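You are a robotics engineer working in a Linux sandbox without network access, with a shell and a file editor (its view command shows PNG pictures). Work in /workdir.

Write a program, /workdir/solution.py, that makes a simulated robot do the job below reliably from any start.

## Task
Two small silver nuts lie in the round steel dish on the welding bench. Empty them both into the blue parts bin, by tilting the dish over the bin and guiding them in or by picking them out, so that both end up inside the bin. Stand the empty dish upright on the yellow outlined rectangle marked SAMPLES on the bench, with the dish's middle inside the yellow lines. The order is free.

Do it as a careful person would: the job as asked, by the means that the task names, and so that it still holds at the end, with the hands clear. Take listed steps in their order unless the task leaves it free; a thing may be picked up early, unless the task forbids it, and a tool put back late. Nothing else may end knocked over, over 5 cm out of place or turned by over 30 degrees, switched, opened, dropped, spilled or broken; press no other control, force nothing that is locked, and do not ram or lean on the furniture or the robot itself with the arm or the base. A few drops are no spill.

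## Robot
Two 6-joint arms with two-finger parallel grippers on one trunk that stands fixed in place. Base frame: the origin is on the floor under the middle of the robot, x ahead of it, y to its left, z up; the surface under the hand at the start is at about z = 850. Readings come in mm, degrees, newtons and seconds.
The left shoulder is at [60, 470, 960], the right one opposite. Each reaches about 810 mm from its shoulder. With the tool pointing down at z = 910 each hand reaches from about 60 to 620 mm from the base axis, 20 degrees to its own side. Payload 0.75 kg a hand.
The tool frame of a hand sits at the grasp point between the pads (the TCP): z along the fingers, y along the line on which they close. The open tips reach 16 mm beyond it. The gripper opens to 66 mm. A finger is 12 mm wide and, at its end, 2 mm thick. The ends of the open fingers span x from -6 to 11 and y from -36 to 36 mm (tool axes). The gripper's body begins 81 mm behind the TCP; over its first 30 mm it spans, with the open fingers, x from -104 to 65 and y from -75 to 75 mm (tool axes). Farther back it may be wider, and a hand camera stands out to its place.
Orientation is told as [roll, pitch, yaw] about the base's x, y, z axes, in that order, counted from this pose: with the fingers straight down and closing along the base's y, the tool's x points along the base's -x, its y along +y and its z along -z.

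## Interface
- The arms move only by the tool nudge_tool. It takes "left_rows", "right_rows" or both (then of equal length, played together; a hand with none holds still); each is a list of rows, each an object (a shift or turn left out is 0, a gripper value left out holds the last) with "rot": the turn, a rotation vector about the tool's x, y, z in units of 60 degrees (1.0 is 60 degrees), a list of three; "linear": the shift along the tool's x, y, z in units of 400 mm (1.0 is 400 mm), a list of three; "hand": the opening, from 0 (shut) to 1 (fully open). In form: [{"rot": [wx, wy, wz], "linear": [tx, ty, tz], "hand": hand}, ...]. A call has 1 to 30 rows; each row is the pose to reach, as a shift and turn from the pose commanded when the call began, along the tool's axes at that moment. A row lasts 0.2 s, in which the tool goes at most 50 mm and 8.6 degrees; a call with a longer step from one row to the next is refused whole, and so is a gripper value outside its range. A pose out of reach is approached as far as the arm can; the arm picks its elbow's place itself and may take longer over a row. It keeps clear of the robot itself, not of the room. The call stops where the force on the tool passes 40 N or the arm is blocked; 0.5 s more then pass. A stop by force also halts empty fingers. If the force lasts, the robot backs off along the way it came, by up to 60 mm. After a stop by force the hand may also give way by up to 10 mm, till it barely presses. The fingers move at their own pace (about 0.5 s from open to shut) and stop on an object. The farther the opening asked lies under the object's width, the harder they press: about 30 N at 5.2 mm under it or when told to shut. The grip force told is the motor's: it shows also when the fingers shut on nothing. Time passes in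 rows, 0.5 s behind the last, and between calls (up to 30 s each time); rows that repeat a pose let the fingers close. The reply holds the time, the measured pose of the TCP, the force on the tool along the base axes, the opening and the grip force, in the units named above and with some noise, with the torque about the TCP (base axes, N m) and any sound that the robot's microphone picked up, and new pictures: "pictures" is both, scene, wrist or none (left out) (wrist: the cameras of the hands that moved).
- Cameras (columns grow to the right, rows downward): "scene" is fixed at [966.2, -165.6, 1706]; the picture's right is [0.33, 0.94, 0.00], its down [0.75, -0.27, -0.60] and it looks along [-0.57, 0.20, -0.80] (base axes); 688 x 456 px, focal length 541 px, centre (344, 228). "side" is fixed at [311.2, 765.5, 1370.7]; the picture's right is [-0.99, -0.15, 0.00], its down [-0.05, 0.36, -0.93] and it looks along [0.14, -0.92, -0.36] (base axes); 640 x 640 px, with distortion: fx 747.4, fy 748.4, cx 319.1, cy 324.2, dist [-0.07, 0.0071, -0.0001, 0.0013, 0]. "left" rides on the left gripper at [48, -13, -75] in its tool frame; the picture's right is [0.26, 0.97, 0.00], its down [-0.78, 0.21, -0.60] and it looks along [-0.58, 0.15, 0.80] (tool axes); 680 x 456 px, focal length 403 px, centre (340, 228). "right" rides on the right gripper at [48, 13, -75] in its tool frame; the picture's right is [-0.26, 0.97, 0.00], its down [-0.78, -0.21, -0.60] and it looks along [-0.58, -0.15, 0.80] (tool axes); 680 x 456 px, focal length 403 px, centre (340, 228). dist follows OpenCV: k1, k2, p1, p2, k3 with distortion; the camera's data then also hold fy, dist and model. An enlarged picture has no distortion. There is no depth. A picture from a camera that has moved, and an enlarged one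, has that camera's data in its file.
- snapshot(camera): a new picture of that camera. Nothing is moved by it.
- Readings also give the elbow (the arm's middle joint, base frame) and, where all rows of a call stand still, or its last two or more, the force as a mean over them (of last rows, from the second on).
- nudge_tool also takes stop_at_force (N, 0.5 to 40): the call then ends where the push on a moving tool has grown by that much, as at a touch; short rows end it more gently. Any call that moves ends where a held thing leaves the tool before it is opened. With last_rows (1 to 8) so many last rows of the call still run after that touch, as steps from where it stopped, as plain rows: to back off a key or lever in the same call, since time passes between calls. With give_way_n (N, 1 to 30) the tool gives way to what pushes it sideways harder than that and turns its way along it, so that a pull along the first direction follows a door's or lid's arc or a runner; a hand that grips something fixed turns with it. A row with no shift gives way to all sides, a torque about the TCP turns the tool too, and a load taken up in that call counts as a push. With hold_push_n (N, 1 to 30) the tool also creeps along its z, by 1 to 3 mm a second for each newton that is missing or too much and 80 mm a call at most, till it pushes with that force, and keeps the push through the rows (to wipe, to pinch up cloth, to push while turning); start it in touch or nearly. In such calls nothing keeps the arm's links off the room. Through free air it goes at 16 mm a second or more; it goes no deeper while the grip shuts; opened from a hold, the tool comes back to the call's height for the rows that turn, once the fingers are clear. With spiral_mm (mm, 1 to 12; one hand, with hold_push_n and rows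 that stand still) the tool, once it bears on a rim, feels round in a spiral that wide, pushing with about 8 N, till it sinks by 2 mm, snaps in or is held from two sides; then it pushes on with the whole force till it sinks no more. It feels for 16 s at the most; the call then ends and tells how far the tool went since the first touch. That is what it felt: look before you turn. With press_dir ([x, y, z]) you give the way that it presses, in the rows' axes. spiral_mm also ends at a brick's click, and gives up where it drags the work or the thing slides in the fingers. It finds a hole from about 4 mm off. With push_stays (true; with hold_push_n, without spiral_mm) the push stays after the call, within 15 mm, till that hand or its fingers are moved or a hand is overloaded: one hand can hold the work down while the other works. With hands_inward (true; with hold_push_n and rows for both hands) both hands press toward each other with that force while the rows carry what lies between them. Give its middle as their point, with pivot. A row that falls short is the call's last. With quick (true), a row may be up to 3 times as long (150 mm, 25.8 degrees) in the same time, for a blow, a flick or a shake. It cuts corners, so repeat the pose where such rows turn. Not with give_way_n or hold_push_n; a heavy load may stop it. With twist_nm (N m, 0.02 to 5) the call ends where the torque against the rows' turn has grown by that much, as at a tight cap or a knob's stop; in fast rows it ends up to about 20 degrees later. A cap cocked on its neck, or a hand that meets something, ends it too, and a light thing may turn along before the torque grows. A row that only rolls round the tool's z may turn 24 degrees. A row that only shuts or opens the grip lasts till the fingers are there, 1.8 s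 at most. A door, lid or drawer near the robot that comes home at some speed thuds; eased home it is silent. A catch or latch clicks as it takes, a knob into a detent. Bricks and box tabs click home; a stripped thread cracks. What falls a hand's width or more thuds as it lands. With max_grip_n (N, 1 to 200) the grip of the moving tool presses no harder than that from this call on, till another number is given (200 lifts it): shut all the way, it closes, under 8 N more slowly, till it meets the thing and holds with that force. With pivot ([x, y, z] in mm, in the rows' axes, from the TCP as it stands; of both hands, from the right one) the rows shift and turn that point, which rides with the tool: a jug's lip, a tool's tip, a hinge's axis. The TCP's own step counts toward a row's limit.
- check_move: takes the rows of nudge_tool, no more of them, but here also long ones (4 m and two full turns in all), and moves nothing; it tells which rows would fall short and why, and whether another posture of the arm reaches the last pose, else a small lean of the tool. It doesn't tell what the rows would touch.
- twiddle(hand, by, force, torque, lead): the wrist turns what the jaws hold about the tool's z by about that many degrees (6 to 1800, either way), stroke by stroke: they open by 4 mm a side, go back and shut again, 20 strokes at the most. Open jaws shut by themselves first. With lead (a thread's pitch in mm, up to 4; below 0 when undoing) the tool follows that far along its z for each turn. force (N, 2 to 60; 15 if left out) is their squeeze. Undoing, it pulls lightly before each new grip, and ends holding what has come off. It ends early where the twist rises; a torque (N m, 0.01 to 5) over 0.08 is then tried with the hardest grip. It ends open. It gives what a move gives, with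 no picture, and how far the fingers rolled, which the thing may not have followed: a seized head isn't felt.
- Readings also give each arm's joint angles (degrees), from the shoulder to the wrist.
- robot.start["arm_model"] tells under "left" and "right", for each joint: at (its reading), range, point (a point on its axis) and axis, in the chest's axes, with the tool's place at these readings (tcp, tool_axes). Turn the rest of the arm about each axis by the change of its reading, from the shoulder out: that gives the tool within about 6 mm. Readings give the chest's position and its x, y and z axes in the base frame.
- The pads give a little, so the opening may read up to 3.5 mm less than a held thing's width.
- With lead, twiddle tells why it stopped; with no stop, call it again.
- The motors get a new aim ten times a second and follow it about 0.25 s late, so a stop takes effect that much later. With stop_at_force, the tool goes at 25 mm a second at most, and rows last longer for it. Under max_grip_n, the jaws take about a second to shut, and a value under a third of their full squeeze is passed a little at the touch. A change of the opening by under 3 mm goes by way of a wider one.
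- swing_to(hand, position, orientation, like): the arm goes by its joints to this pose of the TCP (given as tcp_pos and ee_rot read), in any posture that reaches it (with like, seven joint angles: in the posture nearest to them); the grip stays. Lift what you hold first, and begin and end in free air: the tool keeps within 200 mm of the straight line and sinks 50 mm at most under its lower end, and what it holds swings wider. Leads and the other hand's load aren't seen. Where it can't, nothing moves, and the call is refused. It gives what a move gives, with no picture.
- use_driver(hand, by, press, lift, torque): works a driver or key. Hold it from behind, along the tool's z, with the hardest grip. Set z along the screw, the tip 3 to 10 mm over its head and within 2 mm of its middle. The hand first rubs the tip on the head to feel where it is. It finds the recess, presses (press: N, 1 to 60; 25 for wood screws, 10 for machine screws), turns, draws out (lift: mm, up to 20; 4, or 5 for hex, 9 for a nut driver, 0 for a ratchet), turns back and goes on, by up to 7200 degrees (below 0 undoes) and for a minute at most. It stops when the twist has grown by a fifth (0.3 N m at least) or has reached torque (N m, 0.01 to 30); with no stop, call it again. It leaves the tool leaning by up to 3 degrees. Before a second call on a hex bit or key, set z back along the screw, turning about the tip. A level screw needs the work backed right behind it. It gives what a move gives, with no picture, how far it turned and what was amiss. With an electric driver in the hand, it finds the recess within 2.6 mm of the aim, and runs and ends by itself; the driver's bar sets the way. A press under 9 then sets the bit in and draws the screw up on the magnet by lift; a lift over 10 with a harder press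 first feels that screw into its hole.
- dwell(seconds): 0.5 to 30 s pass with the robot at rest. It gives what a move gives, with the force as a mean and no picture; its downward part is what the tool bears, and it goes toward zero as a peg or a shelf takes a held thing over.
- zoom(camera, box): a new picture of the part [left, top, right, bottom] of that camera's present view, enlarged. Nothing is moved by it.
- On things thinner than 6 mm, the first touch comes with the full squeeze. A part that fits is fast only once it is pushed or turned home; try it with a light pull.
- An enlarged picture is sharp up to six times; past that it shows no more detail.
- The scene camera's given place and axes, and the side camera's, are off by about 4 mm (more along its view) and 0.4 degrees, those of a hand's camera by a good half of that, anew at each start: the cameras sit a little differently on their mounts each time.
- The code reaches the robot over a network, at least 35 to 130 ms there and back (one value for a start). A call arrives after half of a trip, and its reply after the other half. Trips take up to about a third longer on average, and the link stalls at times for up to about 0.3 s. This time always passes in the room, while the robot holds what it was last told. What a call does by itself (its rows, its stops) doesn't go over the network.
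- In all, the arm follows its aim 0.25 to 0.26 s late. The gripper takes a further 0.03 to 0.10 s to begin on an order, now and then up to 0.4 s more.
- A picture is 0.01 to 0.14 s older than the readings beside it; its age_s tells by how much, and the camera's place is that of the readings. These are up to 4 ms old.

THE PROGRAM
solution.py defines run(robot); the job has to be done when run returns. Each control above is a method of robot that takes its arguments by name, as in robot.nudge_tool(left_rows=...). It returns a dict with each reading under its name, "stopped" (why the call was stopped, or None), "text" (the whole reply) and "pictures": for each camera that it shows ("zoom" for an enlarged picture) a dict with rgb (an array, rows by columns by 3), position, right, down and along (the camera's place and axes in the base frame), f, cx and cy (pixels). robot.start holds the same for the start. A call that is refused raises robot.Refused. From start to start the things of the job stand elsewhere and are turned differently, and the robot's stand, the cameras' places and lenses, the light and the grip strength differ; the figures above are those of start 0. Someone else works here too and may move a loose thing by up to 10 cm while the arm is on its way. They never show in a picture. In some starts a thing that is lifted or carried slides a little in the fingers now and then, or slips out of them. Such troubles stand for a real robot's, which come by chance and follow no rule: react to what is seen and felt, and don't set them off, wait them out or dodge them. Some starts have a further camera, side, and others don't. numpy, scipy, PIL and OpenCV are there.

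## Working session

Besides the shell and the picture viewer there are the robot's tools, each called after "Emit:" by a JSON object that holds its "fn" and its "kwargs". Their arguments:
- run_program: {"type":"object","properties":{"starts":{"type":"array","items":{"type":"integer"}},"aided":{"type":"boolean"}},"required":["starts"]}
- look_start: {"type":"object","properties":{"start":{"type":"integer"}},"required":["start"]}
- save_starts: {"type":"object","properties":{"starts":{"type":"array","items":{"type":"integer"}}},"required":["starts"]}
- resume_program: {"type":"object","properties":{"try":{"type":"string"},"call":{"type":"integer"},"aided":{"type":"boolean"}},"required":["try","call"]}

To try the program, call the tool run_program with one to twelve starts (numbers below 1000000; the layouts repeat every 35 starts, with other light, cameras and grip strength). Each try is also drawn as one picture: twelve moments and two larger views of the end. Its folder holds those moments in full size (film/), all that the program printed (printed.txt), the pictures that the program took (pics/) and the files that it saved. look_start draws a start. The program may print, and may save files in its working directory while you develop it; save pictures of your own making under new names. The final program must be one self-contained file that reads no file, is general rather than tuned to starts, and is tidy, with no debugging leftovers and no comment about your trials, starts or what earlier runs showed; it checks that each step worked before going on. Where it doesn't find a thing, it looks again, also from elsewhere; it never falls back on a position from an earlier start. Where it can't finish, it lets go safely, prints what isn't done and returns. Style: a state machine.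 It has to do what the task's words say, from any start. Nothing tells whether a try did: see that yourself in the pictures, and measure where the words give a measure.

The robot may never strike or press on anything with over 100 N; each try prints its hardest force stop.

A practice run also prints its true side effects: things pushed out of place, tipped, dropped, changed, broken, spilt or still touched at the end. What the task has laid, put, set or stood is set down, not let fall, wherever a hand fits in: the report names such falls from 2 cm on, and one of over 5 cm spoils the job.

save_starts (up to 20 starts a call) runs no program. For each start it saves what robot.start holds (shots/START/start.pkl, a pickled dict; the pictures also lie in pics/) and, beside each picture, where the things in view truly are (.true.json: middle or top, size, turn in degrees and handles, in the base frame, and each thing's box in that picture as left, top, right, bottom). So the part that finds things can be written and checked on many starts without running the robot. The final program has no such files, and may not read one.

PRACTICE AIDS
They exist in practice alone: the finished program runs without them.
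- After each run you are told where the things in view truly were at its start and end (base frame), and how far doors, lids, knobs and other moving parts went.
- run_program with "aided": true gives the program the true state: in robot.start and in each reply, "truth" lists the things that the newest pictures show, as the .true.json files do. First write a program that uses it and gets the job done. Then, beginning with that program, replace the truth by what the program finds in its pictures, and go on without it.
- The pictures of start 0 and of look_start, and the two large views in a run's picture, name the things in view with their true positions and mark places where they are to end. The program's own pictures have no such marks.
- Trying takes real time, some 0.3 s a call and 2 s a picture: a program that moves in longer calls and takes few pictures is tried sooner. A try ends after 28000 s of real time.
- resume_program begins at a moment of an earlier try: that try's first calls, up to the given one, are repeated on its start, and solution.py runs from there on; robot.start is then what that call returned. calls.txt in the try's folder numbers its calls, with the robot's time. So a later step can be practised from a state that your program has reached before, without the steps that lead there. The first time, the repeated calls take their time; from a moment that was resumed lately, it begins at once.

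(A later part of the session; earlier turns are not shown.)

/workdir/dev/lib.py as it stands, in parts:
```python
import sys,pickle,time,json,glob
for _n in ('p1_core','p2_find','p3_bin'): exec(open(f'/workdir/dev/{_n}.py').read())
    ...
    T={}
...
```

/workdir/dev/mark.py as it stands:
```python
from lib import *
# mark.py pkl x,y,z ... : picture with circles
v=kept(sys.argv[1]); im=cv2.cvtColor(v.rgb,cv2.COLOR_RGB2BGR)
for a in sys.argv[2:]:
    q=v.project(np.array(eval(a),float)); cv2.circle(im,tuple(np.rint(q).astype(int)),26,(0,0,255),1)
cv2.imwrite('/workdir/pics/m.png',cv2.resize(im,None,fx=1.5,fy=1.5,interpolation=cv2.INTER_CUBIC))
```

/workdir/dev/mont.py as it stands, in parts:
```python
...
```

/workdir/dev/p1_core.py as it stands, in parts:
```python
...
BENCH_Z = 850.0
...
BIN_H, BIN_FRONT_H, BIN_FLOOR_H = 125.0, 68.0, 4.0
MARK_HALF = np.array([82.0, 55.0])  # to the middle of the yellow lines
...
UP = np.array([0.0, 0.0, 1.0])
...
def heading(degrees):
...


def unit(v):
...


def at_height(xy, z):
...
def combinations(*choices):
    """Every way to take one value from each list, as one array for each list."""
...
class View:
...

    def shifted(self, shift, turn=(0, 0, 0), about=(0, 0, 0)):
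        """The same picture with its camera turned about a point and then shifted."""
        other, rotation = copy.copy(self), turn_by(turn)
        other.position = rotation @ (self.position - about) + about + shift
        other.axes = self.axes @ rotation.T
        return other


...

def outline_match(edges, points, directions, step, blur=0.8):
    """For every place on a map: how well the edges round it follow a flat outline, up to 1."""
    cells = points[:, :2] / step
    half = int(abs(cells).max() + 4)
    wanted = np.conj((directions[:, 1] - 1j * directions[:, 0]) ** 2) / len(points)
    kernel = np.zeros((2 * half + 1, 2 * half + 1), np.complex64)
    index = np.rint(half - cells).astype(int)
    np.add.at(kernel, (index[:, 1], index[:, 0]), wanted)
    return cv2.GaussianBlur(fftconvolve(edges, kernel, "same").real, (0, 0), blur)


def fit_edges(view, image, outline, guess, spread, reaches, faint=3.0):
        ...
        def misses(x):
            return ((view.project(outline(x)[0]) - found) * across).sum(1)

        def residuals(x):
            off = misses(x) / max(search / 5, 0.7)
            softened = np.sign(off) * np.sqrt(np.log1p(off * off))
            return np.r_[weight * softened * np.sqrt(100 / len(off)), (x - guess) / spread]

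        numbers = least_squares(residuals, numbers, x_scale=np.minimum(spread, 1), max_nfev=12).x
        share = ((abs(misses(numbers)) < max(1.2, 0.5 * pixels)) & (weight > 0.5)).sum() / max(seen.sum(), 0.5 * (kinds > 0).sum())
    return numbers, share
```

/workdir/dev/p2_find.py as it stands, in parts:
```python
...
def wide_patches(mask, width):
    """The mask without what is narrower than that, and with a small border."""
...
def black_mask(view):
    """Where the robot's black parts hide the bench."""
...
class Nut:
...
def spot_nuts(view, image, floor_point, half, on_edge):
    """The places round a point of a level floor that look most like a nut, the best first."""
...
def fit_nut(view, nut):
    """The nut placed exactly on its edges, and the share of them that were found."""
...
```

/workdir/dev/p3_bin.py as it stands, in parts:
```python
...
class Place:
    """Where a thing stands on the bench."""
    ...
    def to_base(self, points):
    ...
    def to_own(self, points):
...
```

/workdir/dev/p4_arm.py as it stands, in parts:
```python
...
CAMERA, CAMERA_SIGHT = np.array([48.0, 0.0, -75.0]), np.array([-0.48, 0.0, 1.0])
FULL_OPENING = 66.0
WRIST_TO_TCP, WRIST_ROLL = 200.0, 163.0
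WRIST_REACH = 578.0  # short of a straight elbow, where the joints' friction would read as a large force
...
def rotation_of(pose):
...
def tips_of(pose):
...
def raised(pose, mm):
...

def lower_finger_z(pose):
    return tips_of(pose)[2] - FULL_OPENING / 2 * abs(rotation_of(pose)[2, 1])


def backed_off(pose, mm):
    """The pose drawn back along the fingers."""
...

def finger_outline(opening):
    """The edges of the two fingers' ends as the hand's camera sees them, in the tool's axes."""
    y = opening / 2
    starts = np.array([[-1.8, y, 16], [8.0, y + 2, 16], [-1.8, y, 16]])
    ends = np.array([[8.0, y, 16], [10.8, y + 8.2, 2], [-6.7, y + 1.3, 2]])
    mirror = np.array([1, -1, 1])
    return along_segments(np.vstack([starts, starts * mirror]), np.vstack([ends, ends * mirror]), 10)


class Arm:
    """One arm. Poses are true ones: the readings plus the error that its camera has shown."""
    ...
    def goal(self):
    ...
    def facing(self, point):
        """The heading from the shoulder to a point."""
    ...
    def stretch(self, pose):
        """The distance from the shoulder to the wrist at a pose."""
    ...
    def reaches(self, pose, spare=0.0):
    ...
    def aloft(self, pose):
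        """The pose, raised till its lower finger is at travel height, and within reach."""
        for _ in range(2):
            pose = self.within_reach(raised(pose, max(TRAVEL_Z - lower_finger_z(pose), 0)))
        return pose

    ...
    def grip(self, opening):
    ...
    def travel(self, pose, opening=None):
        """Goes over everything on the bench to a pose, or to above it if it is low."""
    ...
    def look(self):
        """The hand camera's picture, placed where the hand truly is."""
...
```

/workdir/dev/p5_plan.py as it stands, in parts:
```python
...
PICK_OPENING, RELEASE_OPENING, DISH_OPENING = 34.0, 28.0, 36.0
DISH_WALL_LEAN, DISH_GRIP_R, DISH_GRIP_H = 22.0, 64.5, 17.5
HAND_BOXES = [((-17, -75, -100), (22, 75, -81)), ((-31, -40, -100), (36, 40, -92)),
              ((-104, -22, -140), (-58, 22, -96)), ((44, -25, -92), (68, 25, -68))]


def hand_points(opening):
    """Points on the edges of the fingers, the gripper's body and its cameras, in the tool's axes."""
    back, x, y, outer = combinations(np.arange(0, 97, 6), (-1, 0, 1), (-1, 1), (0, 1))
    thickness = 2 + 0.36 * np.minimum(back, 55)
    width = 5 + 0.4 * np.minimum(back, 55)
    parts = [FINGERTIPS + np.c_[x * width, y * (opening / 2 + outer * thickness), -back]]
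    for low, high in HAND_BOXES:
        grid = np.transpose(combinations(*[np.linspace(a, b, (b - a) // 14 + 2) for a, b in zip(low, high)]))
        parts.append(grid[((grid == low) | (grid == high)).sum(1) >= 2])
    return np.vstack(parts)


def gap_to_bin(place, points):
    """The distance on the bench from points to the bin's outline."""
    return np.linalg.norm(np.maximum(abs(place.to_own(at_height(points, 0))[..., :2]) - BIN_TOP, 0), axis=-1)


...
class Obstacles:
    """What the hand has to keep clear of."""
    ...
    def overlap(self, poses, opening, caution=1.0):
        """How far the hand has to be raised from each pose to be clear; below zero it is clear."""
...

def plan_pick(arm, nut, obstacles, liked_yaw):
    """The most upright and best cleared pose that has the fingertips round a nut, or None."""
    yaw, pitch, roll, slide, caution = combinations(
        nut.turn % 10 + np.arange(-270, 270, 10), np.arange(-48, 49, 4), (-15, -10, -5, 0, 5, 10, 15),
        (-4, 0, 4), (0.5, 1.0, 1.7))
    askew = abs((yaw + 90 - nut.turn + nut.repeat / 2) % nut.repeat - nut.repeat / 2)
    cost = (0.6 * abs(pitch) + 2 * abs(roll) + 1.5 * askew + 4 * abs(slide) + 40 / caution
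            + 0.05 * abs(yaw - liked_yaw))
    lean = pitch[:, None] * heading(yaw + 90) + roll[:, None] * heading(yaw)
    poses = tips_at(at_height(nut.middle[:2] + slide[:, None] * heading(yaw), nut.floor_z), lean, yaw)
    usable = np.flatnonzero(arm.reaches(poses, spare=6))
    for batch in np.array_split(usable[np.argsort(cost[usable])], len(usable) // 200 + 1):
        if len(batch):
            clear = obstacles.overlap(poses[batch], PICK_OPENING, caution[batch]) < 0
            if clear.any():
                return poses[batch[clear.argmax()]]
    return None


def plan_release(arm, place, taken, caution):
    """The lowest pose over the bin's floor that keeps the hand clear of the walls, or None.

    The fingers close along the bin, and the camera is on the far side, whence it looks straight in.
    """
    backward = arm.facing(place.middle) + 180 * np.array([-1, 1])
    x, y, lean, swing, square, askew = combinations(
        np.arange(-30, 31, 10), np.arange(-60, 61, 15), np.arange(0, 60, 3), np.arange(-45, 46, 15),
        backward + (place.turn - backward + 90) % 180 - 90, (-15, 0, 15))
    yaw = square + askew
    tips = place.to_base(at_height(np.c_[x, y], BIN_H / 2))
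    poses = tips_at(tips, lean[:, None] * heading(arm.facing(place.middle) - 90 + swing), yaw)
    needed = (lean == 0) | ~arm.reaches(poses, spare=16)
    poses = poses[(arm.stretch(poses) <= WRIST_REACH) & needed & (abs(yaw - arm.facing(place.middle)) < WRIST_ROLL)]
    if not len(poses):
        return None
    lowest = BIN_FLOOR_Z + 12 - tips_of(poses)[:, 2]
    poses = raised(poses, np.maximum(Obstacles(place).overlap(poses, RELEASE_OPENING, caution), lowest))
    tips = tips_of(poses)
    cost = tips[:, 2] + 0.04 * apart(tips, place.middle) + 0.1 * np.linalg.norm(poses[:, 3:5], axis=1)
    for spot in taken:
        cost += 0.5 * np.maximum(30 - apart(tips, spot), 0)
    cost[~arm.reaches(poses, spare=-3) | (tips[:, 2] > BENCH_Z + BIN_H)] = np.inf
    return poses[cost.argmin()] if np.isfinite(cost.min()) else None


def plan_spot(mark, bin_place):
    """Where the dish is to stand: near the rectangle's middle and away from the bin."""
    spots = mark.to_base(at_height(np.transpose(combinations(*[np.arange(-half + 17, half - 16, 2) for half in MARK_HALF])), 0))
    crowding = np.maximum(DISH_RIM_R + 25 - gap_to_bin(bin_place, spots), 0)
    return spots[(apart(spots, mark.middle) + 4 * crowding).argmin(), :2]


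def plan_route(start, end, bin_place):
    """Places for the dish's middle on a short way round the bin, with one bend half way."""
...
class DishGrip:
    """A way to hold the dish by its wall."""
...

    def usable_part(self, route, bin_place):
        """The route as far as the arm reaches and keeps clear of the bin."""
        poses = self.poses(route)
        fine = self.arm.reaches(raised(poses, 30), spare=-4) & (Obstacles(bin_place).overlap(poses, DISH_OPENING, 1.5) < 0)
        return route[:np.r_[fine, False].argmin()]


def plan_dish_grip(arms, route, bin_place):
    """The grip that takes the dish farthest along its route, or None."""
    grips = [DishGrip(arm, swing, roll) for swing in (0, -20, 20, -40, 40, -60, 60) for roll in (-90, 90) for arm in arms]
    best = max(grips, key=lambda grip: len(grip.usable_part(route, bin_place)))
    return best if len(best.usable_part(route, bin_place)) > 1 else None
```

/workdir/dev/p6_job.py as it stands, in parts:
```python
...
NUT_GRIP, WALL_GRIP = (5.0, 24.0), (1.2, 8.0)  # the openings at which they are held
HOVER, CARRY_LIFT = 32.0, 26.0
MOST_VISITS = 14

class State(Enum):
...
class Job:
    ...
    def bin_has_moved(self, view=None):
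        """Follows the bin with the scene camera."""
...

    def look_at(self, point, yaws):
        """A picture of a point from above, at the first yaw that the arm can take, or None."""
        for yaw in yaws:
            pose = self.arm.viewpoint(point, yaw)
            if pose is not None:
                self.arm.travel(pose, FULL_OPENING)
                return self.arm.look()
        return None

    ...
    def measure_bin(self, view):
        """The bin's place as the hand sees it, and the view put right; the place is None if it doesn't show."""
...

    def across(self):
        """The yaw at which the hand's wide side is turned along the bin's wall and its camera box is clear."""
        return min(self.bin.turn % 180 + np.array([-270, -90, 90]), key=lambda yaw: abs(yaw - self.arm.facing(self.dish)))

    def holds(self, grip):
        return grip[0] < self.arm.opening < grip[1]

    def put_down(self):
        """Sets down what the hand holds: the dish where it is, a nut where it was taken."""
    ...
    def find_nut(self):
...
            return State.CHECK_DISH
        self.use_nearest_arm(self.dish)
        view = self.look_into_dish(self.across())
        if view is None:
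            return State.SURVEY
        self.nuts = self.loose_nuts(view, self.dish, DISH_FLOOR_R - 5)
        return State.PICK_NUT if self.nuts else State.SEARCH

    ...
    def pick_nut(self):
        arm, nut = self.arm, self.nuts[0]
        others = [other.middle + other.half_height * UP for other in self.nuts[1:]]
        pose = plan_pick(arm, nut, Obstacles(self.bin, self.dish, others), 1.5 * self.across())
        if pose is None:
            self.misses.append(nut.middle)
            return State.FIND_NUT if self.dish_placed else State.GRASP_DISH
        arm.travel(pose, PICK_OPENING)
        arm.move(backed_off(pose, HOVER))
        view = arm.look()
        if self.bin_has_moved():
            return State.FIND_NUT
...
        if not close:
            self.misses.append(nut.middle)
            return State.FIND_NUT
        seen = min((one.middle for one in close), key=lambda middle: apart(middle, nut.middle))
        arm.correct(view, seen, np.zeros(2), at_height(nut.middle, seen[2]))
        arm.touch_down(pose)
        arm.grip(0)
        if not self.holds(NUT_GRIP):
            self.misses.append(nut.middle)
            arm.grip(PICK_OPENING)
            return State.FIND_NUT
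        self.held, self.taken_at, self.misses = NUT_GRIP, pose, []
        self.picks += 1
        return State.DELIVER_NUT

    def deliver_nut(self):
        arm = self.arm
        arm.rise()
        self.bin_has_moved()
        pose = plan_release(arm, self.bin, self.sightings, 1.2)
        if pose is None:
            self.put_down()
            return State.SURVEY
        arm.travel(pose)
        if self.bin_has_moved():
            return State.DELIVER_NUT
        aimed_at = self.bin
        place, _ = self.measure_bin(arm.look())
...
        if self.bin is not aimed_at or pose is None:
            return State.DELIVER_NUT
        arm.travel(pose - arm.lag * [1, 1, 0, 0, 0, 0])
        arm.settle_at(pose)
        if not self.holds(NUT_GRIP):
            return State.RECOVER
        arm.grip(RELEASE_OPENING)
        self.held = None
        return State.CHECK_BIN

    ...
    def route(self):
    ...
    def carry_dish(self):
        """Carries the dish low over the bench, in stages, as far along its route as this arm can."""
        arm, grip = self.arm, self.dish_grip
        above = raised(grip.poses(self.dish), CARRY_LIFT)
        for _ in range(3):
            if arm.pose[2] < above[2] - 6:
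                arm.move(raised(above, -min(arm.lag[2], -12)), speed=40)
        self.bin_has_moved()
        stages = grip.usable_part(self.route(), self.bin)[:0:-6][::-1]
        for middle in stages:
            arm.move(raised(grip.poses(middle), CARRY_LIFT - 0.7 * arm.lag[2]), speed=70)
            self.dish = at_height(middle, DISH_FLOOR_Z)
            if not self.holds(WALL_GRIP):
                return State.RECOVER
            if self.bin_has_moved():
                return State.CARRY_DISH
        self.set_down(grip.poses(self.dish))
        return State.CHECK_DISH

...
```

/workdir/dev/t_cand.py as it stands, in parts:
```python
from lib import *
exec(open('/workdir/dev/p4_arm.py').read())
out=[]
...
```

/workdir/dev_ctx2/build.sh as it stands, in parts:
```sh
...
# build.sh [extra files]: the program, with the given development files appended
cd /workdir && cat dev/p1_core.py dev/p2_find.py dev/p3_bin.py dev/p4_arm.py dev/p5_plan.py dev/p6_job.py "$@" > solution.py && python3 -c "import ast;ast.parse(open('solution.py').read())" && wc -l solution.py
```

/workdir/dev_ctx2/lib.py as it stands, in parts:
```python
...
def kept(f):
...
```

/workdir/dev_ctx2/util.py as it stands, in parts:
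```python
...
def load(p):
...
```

View /workdir/runs/014_start3/film.png

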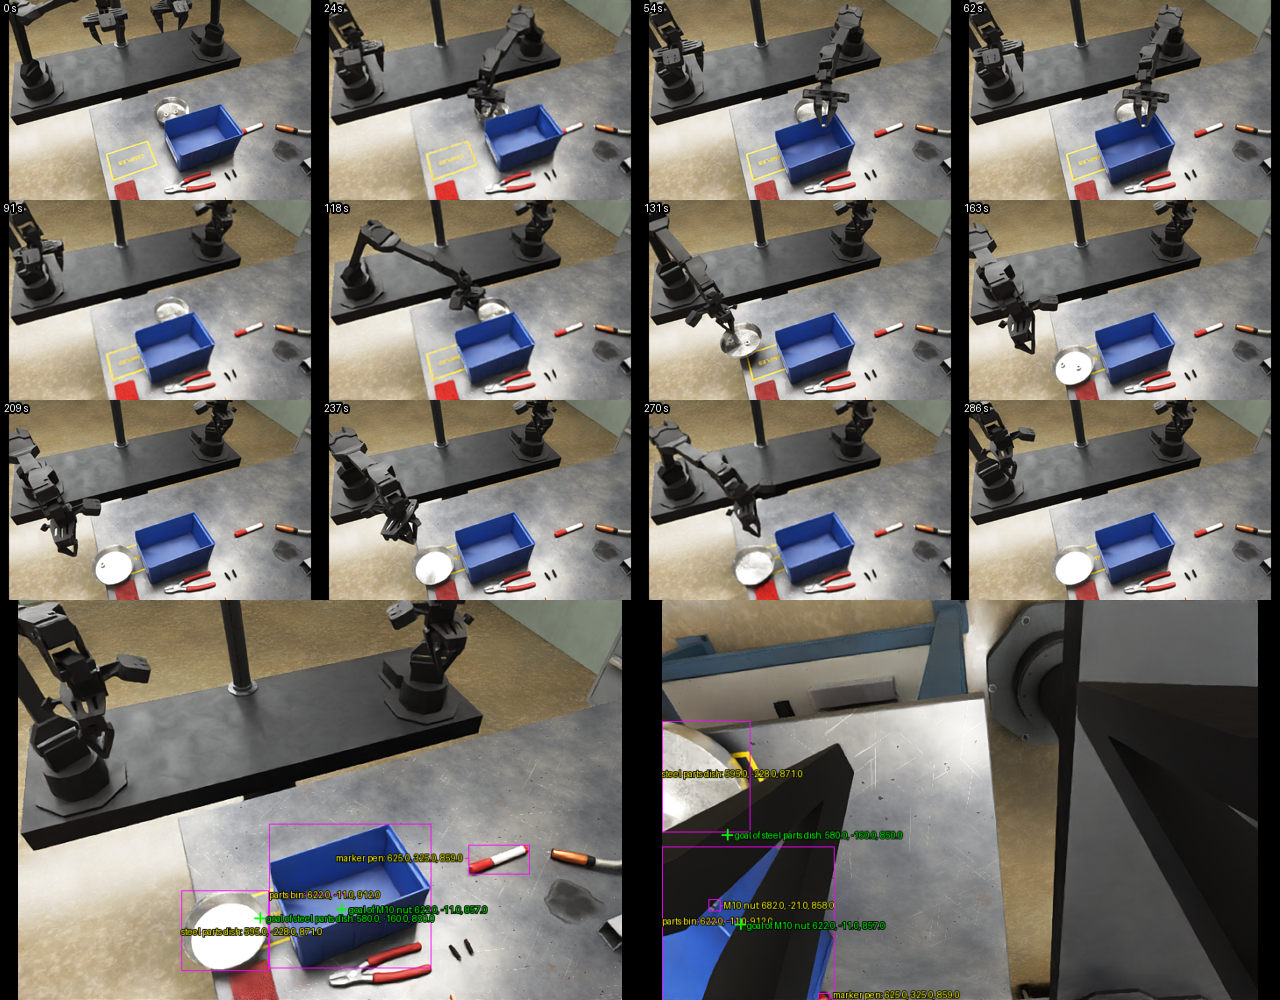

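```bash
cd /workdir; awk '/^== pick_nut/{n++} n==2' runs/014_start1/trace.txt | grep -vE "spot_bin|fit_bin|spot_dish" | cut -c1-150 | head -34; echo; awk '/^== carry_dish/{n++} n==2' runs/014_start4/trace.txt | grep -vE "_bin|spot_dish|view" | cut -c1-150 | sed -n '1,8p;15,22p'
```

```text
== pick_nut in_bin 1 [619.6 131.5 862.5]
    plan_pick [ 362.1  -68.7  878.   -10.1  -17.2 -210.5]
  l t=102.0 tips [ 369.4  -71.3 1029.5] [ -20.2  -22.9 -210.5] lag [ 0.1  1.6  3.3 -0.1 -0.1  0.3] F [ 3 -2  5] op 33.9 0.0
  l t=103.8 tips [361.3 -66.8 899.7] [ -10.1  -17.2 -210.5] lag [ 1.4  0.6  5.6 -0.3 -0.3  0. ] F [-2  5  3] op 33.9 0.0
  view 20 left
  view 21 scene
    find_nuts 
== find_nut in_bin 1 [619.6 131.5 862.5]
  l t=106.0 tips [ 361.2  -68.6 1002.5] [ -18.5  -21.8 -210.5] lag [  1.6  -1.8 -22.7   2.2   1.1   0. ] F [ 0 -1 -6] op 33.9 0.0
  l t=111.8 tips [ 356.5   19.  1013.7] [ -8.7  -4.9 -89.2] lag [  0.2  -1.2 -12.    1.2   0.8  -0.3] F [-6  8 -9] op 66.0 0.1
  view 22 left
  view 23 scene
    fit_dish [372.1 -89.9 861.8] [ 0.2 -0.1] 0.59
    fit_dish [371.5 -89.9 864.9] [0.1 0.2] 0.76
    error left [-0.7 -8.3 -4.6  0.6 -4.4  0. ] mount [ 1.9 -0.9  0.1] 1.00
    find_nuts Nut([369.4 -73.2 868. ] -4 0.63)

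  r t=177.9 tips [307.3 116.4 872.3] [ 21.7  -9.1 -22.8] lag [ -1.1  -5.2 -32.9  -3.3   1.1   0.3] F [ -8 -14 -11] op 3.4 32.9
  r t=179.3 tips [308.8 117.7 884.1] [ 23.   -9.7 -22.8] lag [  0.3  -3.8 -41.8  -3.8   1.    0.3] F [ 6 14 -8] op 3.4 32.9
  r t=180.5 tips [308.2 116.1 890.2] [ 23.5  -9.9 -22.8] lag [ -0.3  -5.2 -44.6  -4.5   1.2   0.2] F [ -1  -4 -12] op 3.4 33.1
    plan_spot [ 524. -115.]
  r t=182.2 tips [308.5 123.2 894. ] [ 24.8  -9.7 -23. ] lag [ -0.6  -4.7 -32.6  -3.6   0.9   0.4] F [ 5 14 -3] op 3.4 33.2
  r t=183.6 tips [308.6 124.6 893. ] [ 23.9  -9.4 -23.1] lag [ -0.8  -2.9 -23.4  -2.3   0.6   0.4] F [ 5 12  0] op 3.4 33.2
  r t=184.9 tips [308.8 123.2 892.4] [ 22.6  -9.1 -23.2] lag [ -0.8  -2.4 -14.3  -1.5   0.3   0.2] F [1 0 0] op 3.4 33.2
  r t=186.1 tips [309.2 123.  889.3] [ 22.2  -9.  -23. ] lag [-0.4 -2.  -8.  -1.1  0.   0.1] F [3 7 4] op 3.4 32.9
  r t=194.8 tips [309.  122.9 865.9] [ 20.6  -8.  -23. ] lag [ 0.9  0.4  0.6  0.1 -0.6  0.4] F [-3 -6  6] op 3.3 32.8
  r t=196.0 tips [308.9 122.7 865.9] [ 20.2  -7.9 -23.2] lag [ 1.1  0.6  4.6  0.3 -0.5  0.3] F [-10 -24   2] op 3.3 32.5
  r t=197.2 tips [309.  122.7 865.9] [ 20.   -8.  -23.1] lag [ 1.3  0.8  8.6  0.5 -0.5  0.2] F [-2 -4 11] op 3.3 33.3
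  r t=198.4 tips [308.9 122.6 865.9] [ 20.   -8.  -23.1] lag [ 1.3  0.7  3.   0.4 -0.5  0.2] F [-12 -23   1] op 3.3 33.1
  r t=200.6 tips [309.1 122.3 866.1] [ 20.   -8.  -23.1] lag [ 1.4  0.4  3.2  0.3 -0.5  0.2] F [-3 -9 -2] op 36.3 0.1
  r t=202.2 tips [301.8 104.7 876.7] [ 20.   -8.  -23.1] lag [  0.6  -1.1 -27.8  -2.5   0.7   0.2] F [12 28 -1] op 36.3 0.0
  r t=204.0 tips [ 303.7  107.4 1006.5] [ 30.5 -12.5 -23.1] lag [  2.5   1.7 -33.7  -3.3   0.7   0.2] F [ 0 -3 -9] op 36.3 0.1
  r t=208.2 tips [ 300.2 -345.2 1094.1] [  0.    0.  -23.1] lag [ 3.1  3.8 -2.9 -0.5  0.4 -0.1] F [11  6  5] op 36.3 0.1
```

```bash
cd /workdir/dev; python3 mark.py ../runs/014_start1/v020*.pkl 369.4,-73.2,868; python3 - <<'E'
from lib import *
v=kept(glob.glob('../runs/014_start1/v020*.pkl')[0])
im=np.where(wide_patches(black_mask(v),41),np.float32(np.nan),v.grey)
for e in (False,True):
  for I in (im,v.grey):
    print([(n.middle,round(n.score,2),round(fit_nut(v,n)[1],2)) for n in spot_nuts(v,I,np.array([369.4,-73.2,864]),26,e)])
cv2.imwrite('/workdir/pics/m.png',cv2.resize(cv2.imread('/workdir/pics/m.png'),None,fx=.66,fy=.66,interpolation=cv2.INTER_AREA))
E
```

```text
[]
[]
[(array([350.8, -68.4, 872.5]), 0.34, np.float64(0.44))]
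[(array([350.8, -68.4, 872.5]), 0.34, np.float64(0.44))]
```

View /workdir/pics/m.png

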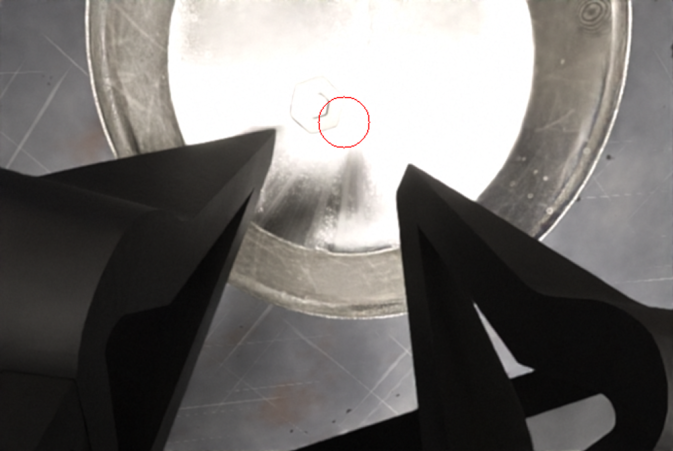

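```bash
cd /workdir; python3 - <<'E'
p='dev/p5_plan.py'; s=open(p).read()
a=s.index('HAND_BOXES'); b=s.index('def gap_to_bin')
hand=s[a:b]; s=s[:a]+'\n\n'+s[b:]
s=s.replace('''    cost = (0.6 * abs(pitch) + 2 * abs(roll) + 1.5 * askew + 4 * abs(slide) + 40 / caution
            + 0.05 * abs(yaw - liked_yaw))
''','''    glare = np.maximum(18 - np.hypot(pitch + CAMERA_SLANT, roll), 0)  # seen from straight above, bright steel burns out
    cost = (0.6 * abs(pitch) + 2 * abs(roll) + 1.5 * askew + 4 * abs(slide) + 40 / caution + 3 * glare
            + 0.05 * abs(yaw - liked_yaw))
''')
s=s.replace("np.arange(0, 60, 3), np.arange(-45, 46, 15)","np.arange(0, 70, 3), np.arange(-45, 46, 15)")
s=s.replace("(tips[:, 2] > BENCH_Z + BIN_H)]","(tips[:, 2] > BENCH_Z + BIN_H + 15)]")
s=s.replace("DISH_RIM_R + 25 - gap_to_bin","DISH_RIM_R + 14 - gap_to_bin")
s=s.replace('''    def usable_part(self, route, bin_place):
        """The route as far as the arm reaches and keeps clear of the bin."""
        poses = self.poses(route)
        fine = self.arm.reaches(raised(poses, 30), spare=-4) & (Obstacles(bin_place).overlap(poses, DISH_OPENING, 1.5) < 0)
        return route[:np.r_[fine, False].argmin()]
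''','''    def usable_part(self, route, bin_place, spare):
        """The route as far as the arm keeps clear of the bin and has so much reach to spare."""
        poses = self.poses(route)
        clear = Obstacles(bin_place).overlap(poses, DISH_OPENING, 1.5) < 0
        return route[:np.r_[clear & self.arm.reaches(raised(poses, CARRY_LIFT), spare), False].argmin()]
''')
old=s[s.index("    grips = [DishGrip"):]
new='''    grips = [DishGrip(arm, swing, roll)
             for swing in (0, -20, 20, -40, 40, -60, 60) for roll in (-90, 90) for arm in arms]
    lengths = [len(grip.usable_part(route, bin_place, spare=4)) for grip in grips]
    return grips[np.argmax(lengths)] if max(lengths) > 1 else None
'''
s=s.replace(old,new)
s=s.replace("DISH_WALL_LEAN, DISH_GRIP_R, DISH_GRIP_H = 22.0, 64.5, 17.5\n","DISH_WALL_LEAN, DISH_GRIP_R, DISH_GRIP_H = 22.0, 64.5, 17.5\nHOVER, CARRY_LIFT = 32.0, 26.0\n")
open(p,'w').write(s)

p='dev/p4_arm.py'; s=open(p).read()
boxes=hand[:hand.index('def hand_points')].rstrip()+'\n'; fn=hand[hand.index('def hand_points'):]
s=s.replace("FULL_OPENING = 66.0\n","CAMERA_SLANT = 26.0\n"+boxes+"FULL_OPENING = 66.0\n")
s=s.replace('''def lower_finger_z(pose):
    return tips_of(pose)[2] - FULL_OPENING / 2 * abs(rotation_of(pose)[2, 1])


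''','')
s=s.replace("def finger_outline",fn+'''OPEN_HAND = hand_points(FULL_OPENING)


def lowest_z(pose):
    return pose[2] + (OPEN_HAND @ rotation_of(pose)[2]).min()


def finger_outline''')
s=s.replace("lower_finger_z","lowest_z").replace("raised till its lower finger is at travel height","raised till all of the hand is at travel height")
open(p,'w').write(s)

p='dev/p6_job.py'; s=open(p).read()
s=s.replace("HOVER, CARRY_LIFT = 32.0, 26.0\n","")
s=s.replace("grip.usable_part(self.route(), self.bin)[:0:-6]","grip.usable_part(self.route(), self.bin, spare=-10)[:0:-6]")
old=s[s.index("        pose = plan_release(arm, self.bin"):s.index("        arm.travel(pose - arm.lag")]
new='''        aimed_at, pose = self.bin, plan_release(arm, self.bin, self.sightings, 1.2)
        if pose is not None:
            arm.travel(pose)
            place = None if self.bin_has_moved() else self.measure_bin(arm.look())[0]
            if self.bin is not aimed_at:
                return State.DELIVER_NUT
            pose = plan_release(arm, place or self.bin, self.sightings, 1.2 if place else 2.5)
        if pose is None:
            self.put_down()
            return State.SURVEY
'''
s=s.replace(old,new)
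open(p,'w').write(s)
E
cd dev; cat > t_plan2.py <<'E'
from lib import *
for _n in ('p4_arm','p5_plan'): exec(open(f'/workdir/dev/{_n}.py').read())
class R: start=pickle.load(open('/workdir/shots/0/start.pkl','rb'))
L,Rr=Arm(R,'left'),Arm(R,'right')
for pitch in (-26,26):
    yaw=30.; p=np.r_[0,0,0,pitch*heading(yaw+90),yaw]; print(pitch,unit(rotation_of(p)@CAMERA_SIGHT).round(2))
for d in [(390,10),(390,60),(390,110),(440,60),(440,110),(372,-90),(440,-30)]:
    d=np.array(d,float); b=Place(d+[180,40],0.); mark=Place(d+[140,-220],90.)
    N=[Nut(np.r_[d+[0,dy],868],0.,False) for dy in(-25,20)]
    g=plan_dish_grip([Rr,L],r:=plan_route(d,plan_spot(mark,b),b),b)
    print(d,*[plan_pick(L,N[i],Obstacles(b,d,[N[1-i].middle+4*UP]),-135)[3:] for i in (0,1)],g.arm.side,g.swing,len(g.usable_part(r,b,4)),g.arm.stretch(raised(g.poses(r),26)).max().round())
for b in [(570,50),(620,100),(620,50),(620,0),(650,0),(680,0),(720,60)]:
    b=Place(np.array(b,float),0.); t=time.time()
    print(b.middle,*[None if (p:=plan_release(L,b,[],c)) is None else (b.to_own(tips_of(p)).round(),p[3:].round()) for c in (1.2,2.5)],'%.1f'%(time.time()-t))
E
python3 t_plan2.py | sed 's/array//g'
```

```text
-26 [ 0.7  0.4 -0.6]
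26 [-0. -0. -1.]
[390.  10.] [  -4.    -6.9 -210. ] [   0.   -0. -150.] right 0 25 457.0
[390.  60.] [   0.   -0. -150.] [   0.   -0. -150.] right 0 25 497.0
[390. 110.] [   0.   -0. -150.] [   0.   -0. -150.] right 0 25 539.0
[440.  60.] [ -8.  -0. -90.] [   0.   -0. -150.] right 0 25 524.0
[440. 110.] [   0.   -0. -150.] [   0.   -0. -150.] right 0 25 564.0
[372. -90.] [-32.   0.  90.] [-20.   0.  90.] right 0 25 371.0
[440. -30.] [-32.   0.  90.] [  -8.   -13.9 -210. ] right 0 25 456.0
[570.  50.] (([20., 60., 63.]), ([   3.,  -30., -180.])) (([10., 15., 93.]), ([ -19.,  -23., -195.])) 0.5
[620. 100.] (([10., 45., 68.]), ([  -9.,  -26., -180.])) (([ 10.,  30., 100.]), ([ -17.,  -25., -180.])) 0.7
[620.  50.] (([10., 15., 91.]), ([ -23.,  -31., -195.])) (([  0.,  15., 113.]), ([ -23.,  -31., -195.])) 0.5
[620.   0.] (([-10.,  30., 108.]), ([ -27.,  -32., -195.])) (([-10.,  30., 127.]), ([ -19.,  -41., -195.])) 0.4
[650.   0.] (([ 10.,  30., 119.]), ([ -23.,  -52., -195.])) (([-30.,  60., 129.]), ([ -17.,  -39., -195.])) 0.3
[680.   0.] (([-30.,  45., 129.]), ([ -20.,  -50., -195.])) (([-30.,  45., 136.]), ([ -20.,  -50., -195.])) 0.2
[720.  60.] (([-30.,  60., 130.]), ([  -2.,  -57., -180.])) (([-30.,  60., 138.]), ([ -15.,  -49., -180.])) 0.2
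```

```bash
cd /workdir; python3 - <<'E'
p='dev/p5_plan.py'; s=open(p).read()
s=s.replace('''    glare = np.maximum(18 - np.hypot(pitch + CAMERA_SLANT, roll), 0)  # seen from straight above, bright steel burns out
''','''    glare = np.maximum(18 - np.hypot(pitch - CAMERA_SLANT, roll), 0)  # steel dazzles a camera right above it
''')
s=s.replace("0.05 * abs(yaw - liked_yaw)","0.05 * abs(yaw - arm.goal[5])").replace("obstacles, liked_yaw):","obstacles):")
s=s.replace('''    spots = mark.to_base(at_height(np.transpose(combinations(*[np.arange(-half + 17, half - 16, 2) for half in MARK_HALF])), 0))
''','''    offsets = np.transpose(combinations(*[np.arange(-half, half + 1, 2) for half in MARK_HALF - 17]))
    spots = mark.to_base(at_height(offsets, 0))
''')
open(p,'w').write(s)
p='dev/p6_job.py'; s=open(p).read()
s=s.replace(", 1.5 * self.across())",")")
old=s[s.index("    def across(self):"):s.index("    def holds(")]
s=s.replace(old,'')
s=s.replace("    def look_at(self, point, yaws):",'''    def lengthwise(self):
        """The yaw at which the hand's camera looks along the bin, whose walls then hide the least."""
        ahead = self.arm.facing(self.dish)
        return ahead + (self.bin.turn - ahead) % 180 - 90

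    def look_at(self, point, yaws):''')
s=s.replace("self.across()","self.lengthwise()")
open(p,'w').write(s)
p='dev/p1_core.py'; s=open(p).read()
s=s.replace('''        share = ((abs(misses(numbers)) < max(1.2, 0.5 * pixels)) & (weight > 0.5)).sum() / max(seen.sum(), 0.5 * (kinds > 0).sum())
''','''        hits = (abs(misses(numbers)) < max(1.2, 0.5 * pixels)) & (weight > 0.5)
        share = hits.sum() / max(seen.sum(), 0.5 * (kinds > 0).sum())
''')
s=s.replace("def outline_match(edges, points, directions, step, blur=0.8):","def outline_match(edges, points, directions, step, blur):")
s=s.replace("def shifted(self, shift, turn=(0, 0, 0), about=(0, 0, 0)):","def shifted(self, shift, turn, about):")
open(p,'w').write(s)
E
python3 - <<'E'
import numpy as np
for turn in (0,360.7,-7,180,5):
  for ahead in (-50,-45,55,60,-10,10):
    old=min(turn % 180 + np.array([-270, -90, 90]), key=lambda yaw: abs(yaw - ahead)); new=ahead+(turn-ahead)%180-90
    if abs(old-new)>1e-6: print(turn,ahead,old,new)
E
dev/build.sh; awk 'length>120{print FILENAME": "FNR": "length}' dev/p?_*.py; cat dev/p6_job.py | sed -n '1,400p'
```

```text
1278 solution.py


# ---------------------------------------------------------------- the job

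NUT_GRIP, WALL_GRIP = (5.0, 24.0), (1.2, 8.0)  # the openings at which they are held
MOST_VISITS = 14


class State(Enum):
    SURVEY = auto()
    FIND_NUT = auto()
    SEARCH = auto()
    PICK_NUT = auto()
    DELIVER_NUT = auto()
    CHECK_BIN = auto()
    GRASP_DISH = auto()
    CARRY_DISH = auto()
    CHECK_DISH = auto()
    RECOVER = auto()
    FINISH = auto()


class Job:
    """The state machine: each state is the method of its name, which returns the next state."""

    def __init__(self, robot):
        self.robot = robot
        self.arms = [Arm(robot, "left"), Arm(robot, "right")]
        self.bin = self.dish = self.mark = None
        self.nuts = []  # those last seen outside the bin, the next to pick first
        self.sightings = []  # where nuts were seen in the bin since it was last disturbed
        self.picks = self.in_bin = 0
        self.misses = []  # places that seemed to hold a nut and gave none
        self.lost_at = None
        self.held = None  # NUT_GRIP or WALL_GRIP while something is in the hand
        self.taken_at = None
        self.dish_grip = None
        self.dish_placed = False
        self.visits = Counter()

    def run(self):
        state = State.SURVEY
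        while state is not State.FINISH and self.visits[state] < MOST_VISITS:
            self.visits[state] += 1
            try:
                state = getattr(self, state.name.lower())()
            except Blocked as reason:
                print(f"{state.name} was interrupted: {reason}")
                state = State.RECOVER
        self.finish()

    # ------------------------------------------------------------ looking

    def fixed_view(self, camera="scene"):
        return View(self.robot.snapshot(camera=camera)["pictures"][camera])

    def overviews(self):
        """Pictures of the whole bench, from one place after another."""
        yield self.fixed_view()
        for arm in self.arms:
            arm.park()
        yield self.fixed_view()
        if "side" in self.robot.start["pictures"]:
            yield self.fixed_view("side")
        for arm in self.arms:
            self.use(arm)
            for y in (150, 0):
                arm.travel(np.array([300, y * np.sign(arm.shoulder[1]), 1160, 0, 0, 0]), FULL_OPENING)
                yield arm.look()

    def bin_has_moved(self, view=None):
        """Follows the bin with the scene camera."""
        place = find_bin(view or self.fixed_view(), self.bin)
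        if place is None or apart(place.middle, self.bin.middle) < 12 and place.turned_from(self.bin) < 6:
            return False
        self.bin, self.sightings = place, []
        return True

    def lengthwise(self):
        """The yaw at which the hand's camera looks along the bin, whose walls then hide the least."""
        ahead = self.arm.facing(self.dish)
        return ahead + (self.bin.turn - ahead) % 180 - 90

    def look_at(self, point, yaws):
        """A picture of a point from above, at the first yaw that the arm can take, or None."""
        for yaw in yaws:
            pose = self.arm.viewpoint(point, yaw)
            if pose is not None:
                self.arm.travel(pose, FULL_OPENING)
                return self.arm.look()
        return None

    def look_into_dish(self, yaw):
        """A picture of the dish from above, on which the hand's error is measured, or None."""
        for _ in range(3):
            target = self.dish
            view = self.look_at(target, [yaw])
            if view is None:
                return None
            scene = self.fixed_view()
            self.bin_has_moved(scene)
            from_afar = find_dish(scene, target, 130)
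            score, seen = spot_dish(view, target, 60, range(-12, 13, 4))
            seen, tilt, share = fit_dish(view, seen, 10, 3) if score > 0.2 else (seen, None, 0)
            if share > 0.55:
                agree = from_afar is not None and apart(from_afar, seen) < 35
                self.dish = at_height(from_afar if agree else seen, DISH_FLOOR_Z)
                if apart(seen, target) < 35:
                    return self.arm.correct(view, seen, tilt, self.dish)
            elif from_afar is not None and apart(from_afar, target) > 15:
                self.dish = from_afar
            else:
                yaw -= 30 * np.sign(yaw - self.arm.facing(target))
        return None

    def measure_bin(self, view):
        """The bin's place as the hand sees it, and the view put right; the place is None if it doesn't show."""
        place, _ = spot_bin(view, self.bin)
        place, lift, tilt, share = fit_bin(view, place, 8, 3)
        if share < 0.6:
            return None, view
        top = place.to_base(BIN_H * UP)
        if apart(place.middle, self.bin.middle) > 35:
            self.bin, self.sightings = place, []
        view = self.arm.correct(view, top + lift * UP, tilt, self.bin.to_base(BIN_H * UP))
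        return Place(self.bin.middle, place.turn), view

    def count_in_bin(self, view):
        """Adds the nuts that this picture shows in the bin to those that other pictures have shown."""
        place, view = self.measure_bin(view)
        if place is None:
            return
        seen = []
        for y in (-55, 55):
            for nut in find_nuts(view, place.to_base([0, y, BIN_FLOOR_H]), 85):
                inside = (abs(place.to_own(nut.middle)[:2]) < BIN_FOOT).all()
                if inside and stands_out_from_blue(view, nut) and clear_of(nut.middle, seen, NUT_SPACING):
                    seen.append(nut.middle)
        self.sightings = seen + [spot for spot in self.sightings if clear_of(spot, seen, 35)]
        self.in_bin = max(self.in_bin, min(len(self.sightings), self.picks))

    def loose_nuts(self, view, floor_point, half):
        """The nuts that show round a point of the dish's floor or of the bench, outside the bin."""
        in_dish = floor_point[2] > BENCH_Z
        return [nut for nut in find_nuts(view, floor_point, half)
                if (apart(nut.middle, self.dish) < DISH_FLOOR_R) == in_dish and gap_to_bin(self.bin, nut.middle) > 0
                and is_colourless(view, nut) and sum(apart(nut.middle, spot) < 10 for spot in self.misses) < 2]

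    # ------------------------------------------------------------ handling

    def use(self, arm):
        for other in self.arms:
            if other is not arm:
                other.park()
        self.arm = arm

    def use_nearest_arm(self, point):
        """Takes the arm that is best placed to carry a nut from there to the bin."""
        self.use(min(self.arms, key=lambda arm: max(apart(arm.shoulder, point), apart(arm.shoulder, self.bin.middle))))

    def holds(self, grip):
        return grip[0] < self.arm.opening < grip[1]

    def put_down(self):
        """Sets down what the hand holds: the dish where it is, a nut where it was taken."""
        arm, is_dish = self.arm, self.held is WALL_GRIP
        if not is_dish:
            arm.travel(self.taken_at)
            arm.move(raised(self.taken_at, HOVER))
        below = raised(arm.pose, BENCH_Z + DISH_GRIP_H - tips_of(arm.pose)[2]) if is_dish else self.taken_at
        self.set_down(below)

    def set_down(self, pose):
        arm, opening = self.arm, DISH_OPENING if self.held is WALL_GRIP else PICK_OPENING
        if not arm.touch_down(pose):
            raise Blocked("nothing took the weight")
        arm.grip(opening)
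        self.held = None
        arm.move(backed_off(arm.goal, 45), speed=60)
        arm.rise()

    # ------------------------------------------------------------ the states

    def survey(self):
        self.bin, self.dish, self.sightings = None, None, []
        for view in self.overviews():
            self.bin = self.bin or find_bin(view)
            self.mark = self.mark or find_mark(view)
            self.dish = find_dish(view) if self.dish is None else self.dish
            if self.bin and self.mark and self.dish is not None:
                return State.FIND_NUT
        print("The bin, the dish or the yellow rectangle can't be found.")
        return State.FINISH

    def find_nut(self):
        if self.in_bin >= NUT_COUNT:
            return State.CHECK_DISH
        self.use_nearest_arm(self.dish)
        view = self.look_into_dish(self.lengthwise())
        if view is None:
            return State.SURVEY
        self.nuts = self.loose_nuts(view, self.dish, DISH_FLOOR_R - 5)
        return State.PICK_NUT if self.nuts else State.SEARCH

    def search(self):
        """Looks for a missing nut in the bin, in the dish from other sides, and on the bench."""
        self.use_nearest_arm(self.bin.middle)
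        for turn in (90, -90):
            yaw = self.lengthwise() + turn
            view = self.look_at(self.bin.to_base(BIN_FLOOR_H * UP), [yaw, yaw - turn])
            if view:
                self.count_in_bin(view)
            if self.in_bin >= NUT_COUNT:
                return State.CHECK_DISH
        self.use_nearest_arm(self.dish)
        for turn in (-60, 60):
            view = self.look_into_dish(self.lengthwise() + turn)
            self.nuts = self.loose_nuts(view, self.dish, DISH_FLOOR_R) if view else []
            if self.nuts:
                return State.PICK_NUT
        middle = at_height((self.dish[:2] + self.bin.middle) / 2 if self.lost_at is None else self.lost_at, BENCH_Z)
        for radius, count in ((0, 1), (110, 6), (220, 12)):
            for angle in np.arange(count) * 360 / count:
                point = middle + radius * at_height(heading(angle), 0)
                if (abs(self.bin.to_own(point)[:2]) < BIN_TOP - 40).all() or point[0] < 300:
                    continue
                self.use_nearest_arm(point)
                view = self.look_at(point, [self.lengthwise(), self.arm.facing(point)])
                self.nuts = self.loose_nuts(view, point, 110) if view else []
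                if self.nuts:
                    return State.PICK_NUT
        return State.FINISH if self.dish_placed else State.CHECK_DISH

    def pick_nut(self):
        arm, nut = self.arm, self.nuts[0]
        others = [other.middle + other.half_height * UP for other in self.nuts[1:]]
        pose = plan_pick(arm, nut, Obstacles(self.bin, self.dish, others))
        if pose is None:
            self.misses.append(nut.middle)
            return State.FIND_NUT if self.dish_placed else State.GRASP_DISH
        arm.travel(pose, PICK_OPENING)
        arm.move(backed_off(pose, HOVER))
        view = arm.look()
        if self.bin_has_moved():
            return State.FIND_NUT
        close = find_nuts(view, at_height(nut.middle, nut.floor_z), 26, strictness=0.88)
        if not close:
            self.misses.append(nut.middle)
            return State.FIND_NUT
        seen = min((one.middle for one in close), key=lambda middle: apart(middle, nut.middle))
        arm.correct(view, seen, np.zeros(2), at_height(nut.middle, seen[2]))
        arm.touch_down(pose)
        arm.grip(0)
        if not self.holds(NUT_GRIP):
            self.misses.append(nut.middle)
            arm.grip(PICK_OPENING)
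            return State.FIND_NUT
        self.held, self.taken_at, self.misses = NUT_GRIP, pose, []
        self.picks += 1
        return State.DELIVER_NUT

    def deliver_nut(self):
        arm = self.arm
        arm.rise()
        self.bin_has_moved()
        aimed_at, pose = self.bin, plan_release(arm, self.bin, self.sightings, 1.2)
        if pose is not None:
            arm.travel(pose)
            place = None if self.bin_has_moved() else self.measure_bin(arm.look())[0]
            if self.bin is not aimed_at:
                return State.DELIVER_NUT
            pose = plan_release(arm, place or self.bin, self.sightings, 1.2 if place else 2.5)
        if pose is None:
            self.put_down()
            return State.SURVEY
        arm.travel(pose - arm.lag * [1, 1, 0, 0, 0, 0])
        arm.settle_at(pose)
        if not self.holds(NUT_GRIP):
            return State.RECOVER
        arm.grip(RELEASE_OPENING)
        self.held = None
        return State.CHECK_BIN

    def check_bin(self):
        arm, before, self.sightings = self.arm, self.in_bin, []
        arm.rise()
        arm.grip(FULL_OPENING)
        self.count_in_bin(arm.look())
        if self.in_bin == before:
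            view = self.look_at(self.bin.to_base(BIN_FLOOR_H * UP), [self.lengthwise()])
            if view:
                self.count_in_bin(view)
        return State.FIND_NUT

    def check_dish(self):
        for arm in self.arms:
            arm.park()
        dish = next((found for found in map(find_dish, self.overviews()) if found is not None), None)
        if dish is None:
            return State.SURVEY
        self.dish = dish
        self.dish_placed = (abs(self.mark.to_own(dish)[:2]) < MARK_HALF - 12).all()
        if not self.dish_placed:
            return State.GRASP_DISH
        return State.FINISH if self.in_bin >= NUT_COUNT else State.FIND_NUT

    def route(self):
        return plan_route(self.dish, plan_spot(self.mark, self.bin), self.bin)

    def grasp_dish(self):
        self.bin_has_moved()
        self.dish_grip = plan_dish_grip(self.arms[::-1], self.route(), self.bin)
        if self.dish_grip is None:
            print("No hand can take hold of the dish.")
            return State.FINISH
        self.use(self.dish_grip.arm)
        arm, aimed_at = self.arm, (self.dish, self.bin)
        view = self.look_into_dish(self.dish_grip.poses(self.dish)[5])
        if view is None:
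            return State.SURVEY
        left_over = self.loose_nuts(view, self.dish, DISH_FLOOR_R - 5)
        if left_over and self.in_bin >= NUT_COUNT:
            self.misses.append(left_over[0].middle)
            self.in_bin, self.sightings = NUT_COUNT - 1, []
            return State.FIND_NUT
        if apart(self.dish, aimed_at[0]) > 20 or self.bin is not aimed_at[1]:
            return State.GRASP_DISH
        pose = self.dish_grip.poses(self.dish)
        ready = backed_off(pose, 55)
        arm.travel(ready, DISH_OPENING)
        arm.move(ready)
        scene = self.fixed_view()
        seen = find_dish(scene, self.dish, 130)
        if self.bin_has_moved(scene) or seen is not None and apart(seen, self.dish) > 15:
            return State.CHECK_DISH
        for mm in (35, 15, 0):
            arm.move(backed_off(pose, mm) - arm.lag, speed=30)
        arm.grip(0)
        if not self.holds(WALL_GRIP):
            arm.grip(DISH_OPENING)
            arm.move(ready, speed=60)
            return State.CHECK_DISH
        self.held, self.misses = WALL_GRIP, []
        return State.CARRY_DISH

    def carry_dish(self):
        """Carries the dish low over the bench, in stages, as far along its route as this arm can."""
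        arm, grip = self.arm, self.dish_grip
        above = raised(grip.poses(self.dish), CARRY_LIFT)
        for _ in range(3):
            if arm.pose[2] < above[2] - 6:
                arm.move(raised(above, -min(arm.lag[2], -12)), speed=40)
        self.bin_has_moved()
        stages = grip.usable_part(self.route(), self.bin, spare=-10)[:0:-6][::-1]
        for middle in stages:
            arm.move(raised(grip.poses(middle), CARRY_LIFT - 0.7 * arm.lag[2]), speed=70)
            self.dish = at_height(middle, DISH_FLOOR_Z)
            if not self.holds(WALL_GRIP):
                return State.RECOVER
            if self.bin_has_moved():
                return State.CARRY_DISH
        self.set_down(grip.poses(self.dish))
        return State.CHECK_DISH

    def recover(self):
        arm = self.arm
        if self.held:
            arm.grip(0)
            if not self.holds(self.held):
                self.lost_at = tips_of(arm.pose) if self.held is NUT_GRIP else self.lost_at
                self.held = None
        if self.held is WALL_GRIP:
            self.put_down()
        arm.rise()
        return State.DELIVER_NUT if self.held else State.SURVEY

    def finish(self):
        try:
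            if self.held:
                self.put_down()
            for arm in self.arms:
                arm.park()
        except Blocked as reason:
            print(f"The hand could not be cleared: {reason}")
        missing = NUT_COUNT - self.in_bin
        if missing > 0:
            print(f"Not done: {missing} of the nuts can't be seen in the bin.")
        if not self.dish_placed:
            print("Not done: the dish doesn't stand on the yellow rectangle.")
        if missing <= 0 and self.dish_placed:
            print("Done: both nuts are in the bin and the dish stands on the yellow rectangle.")


def run(robot):
    Job(robot).run()
```

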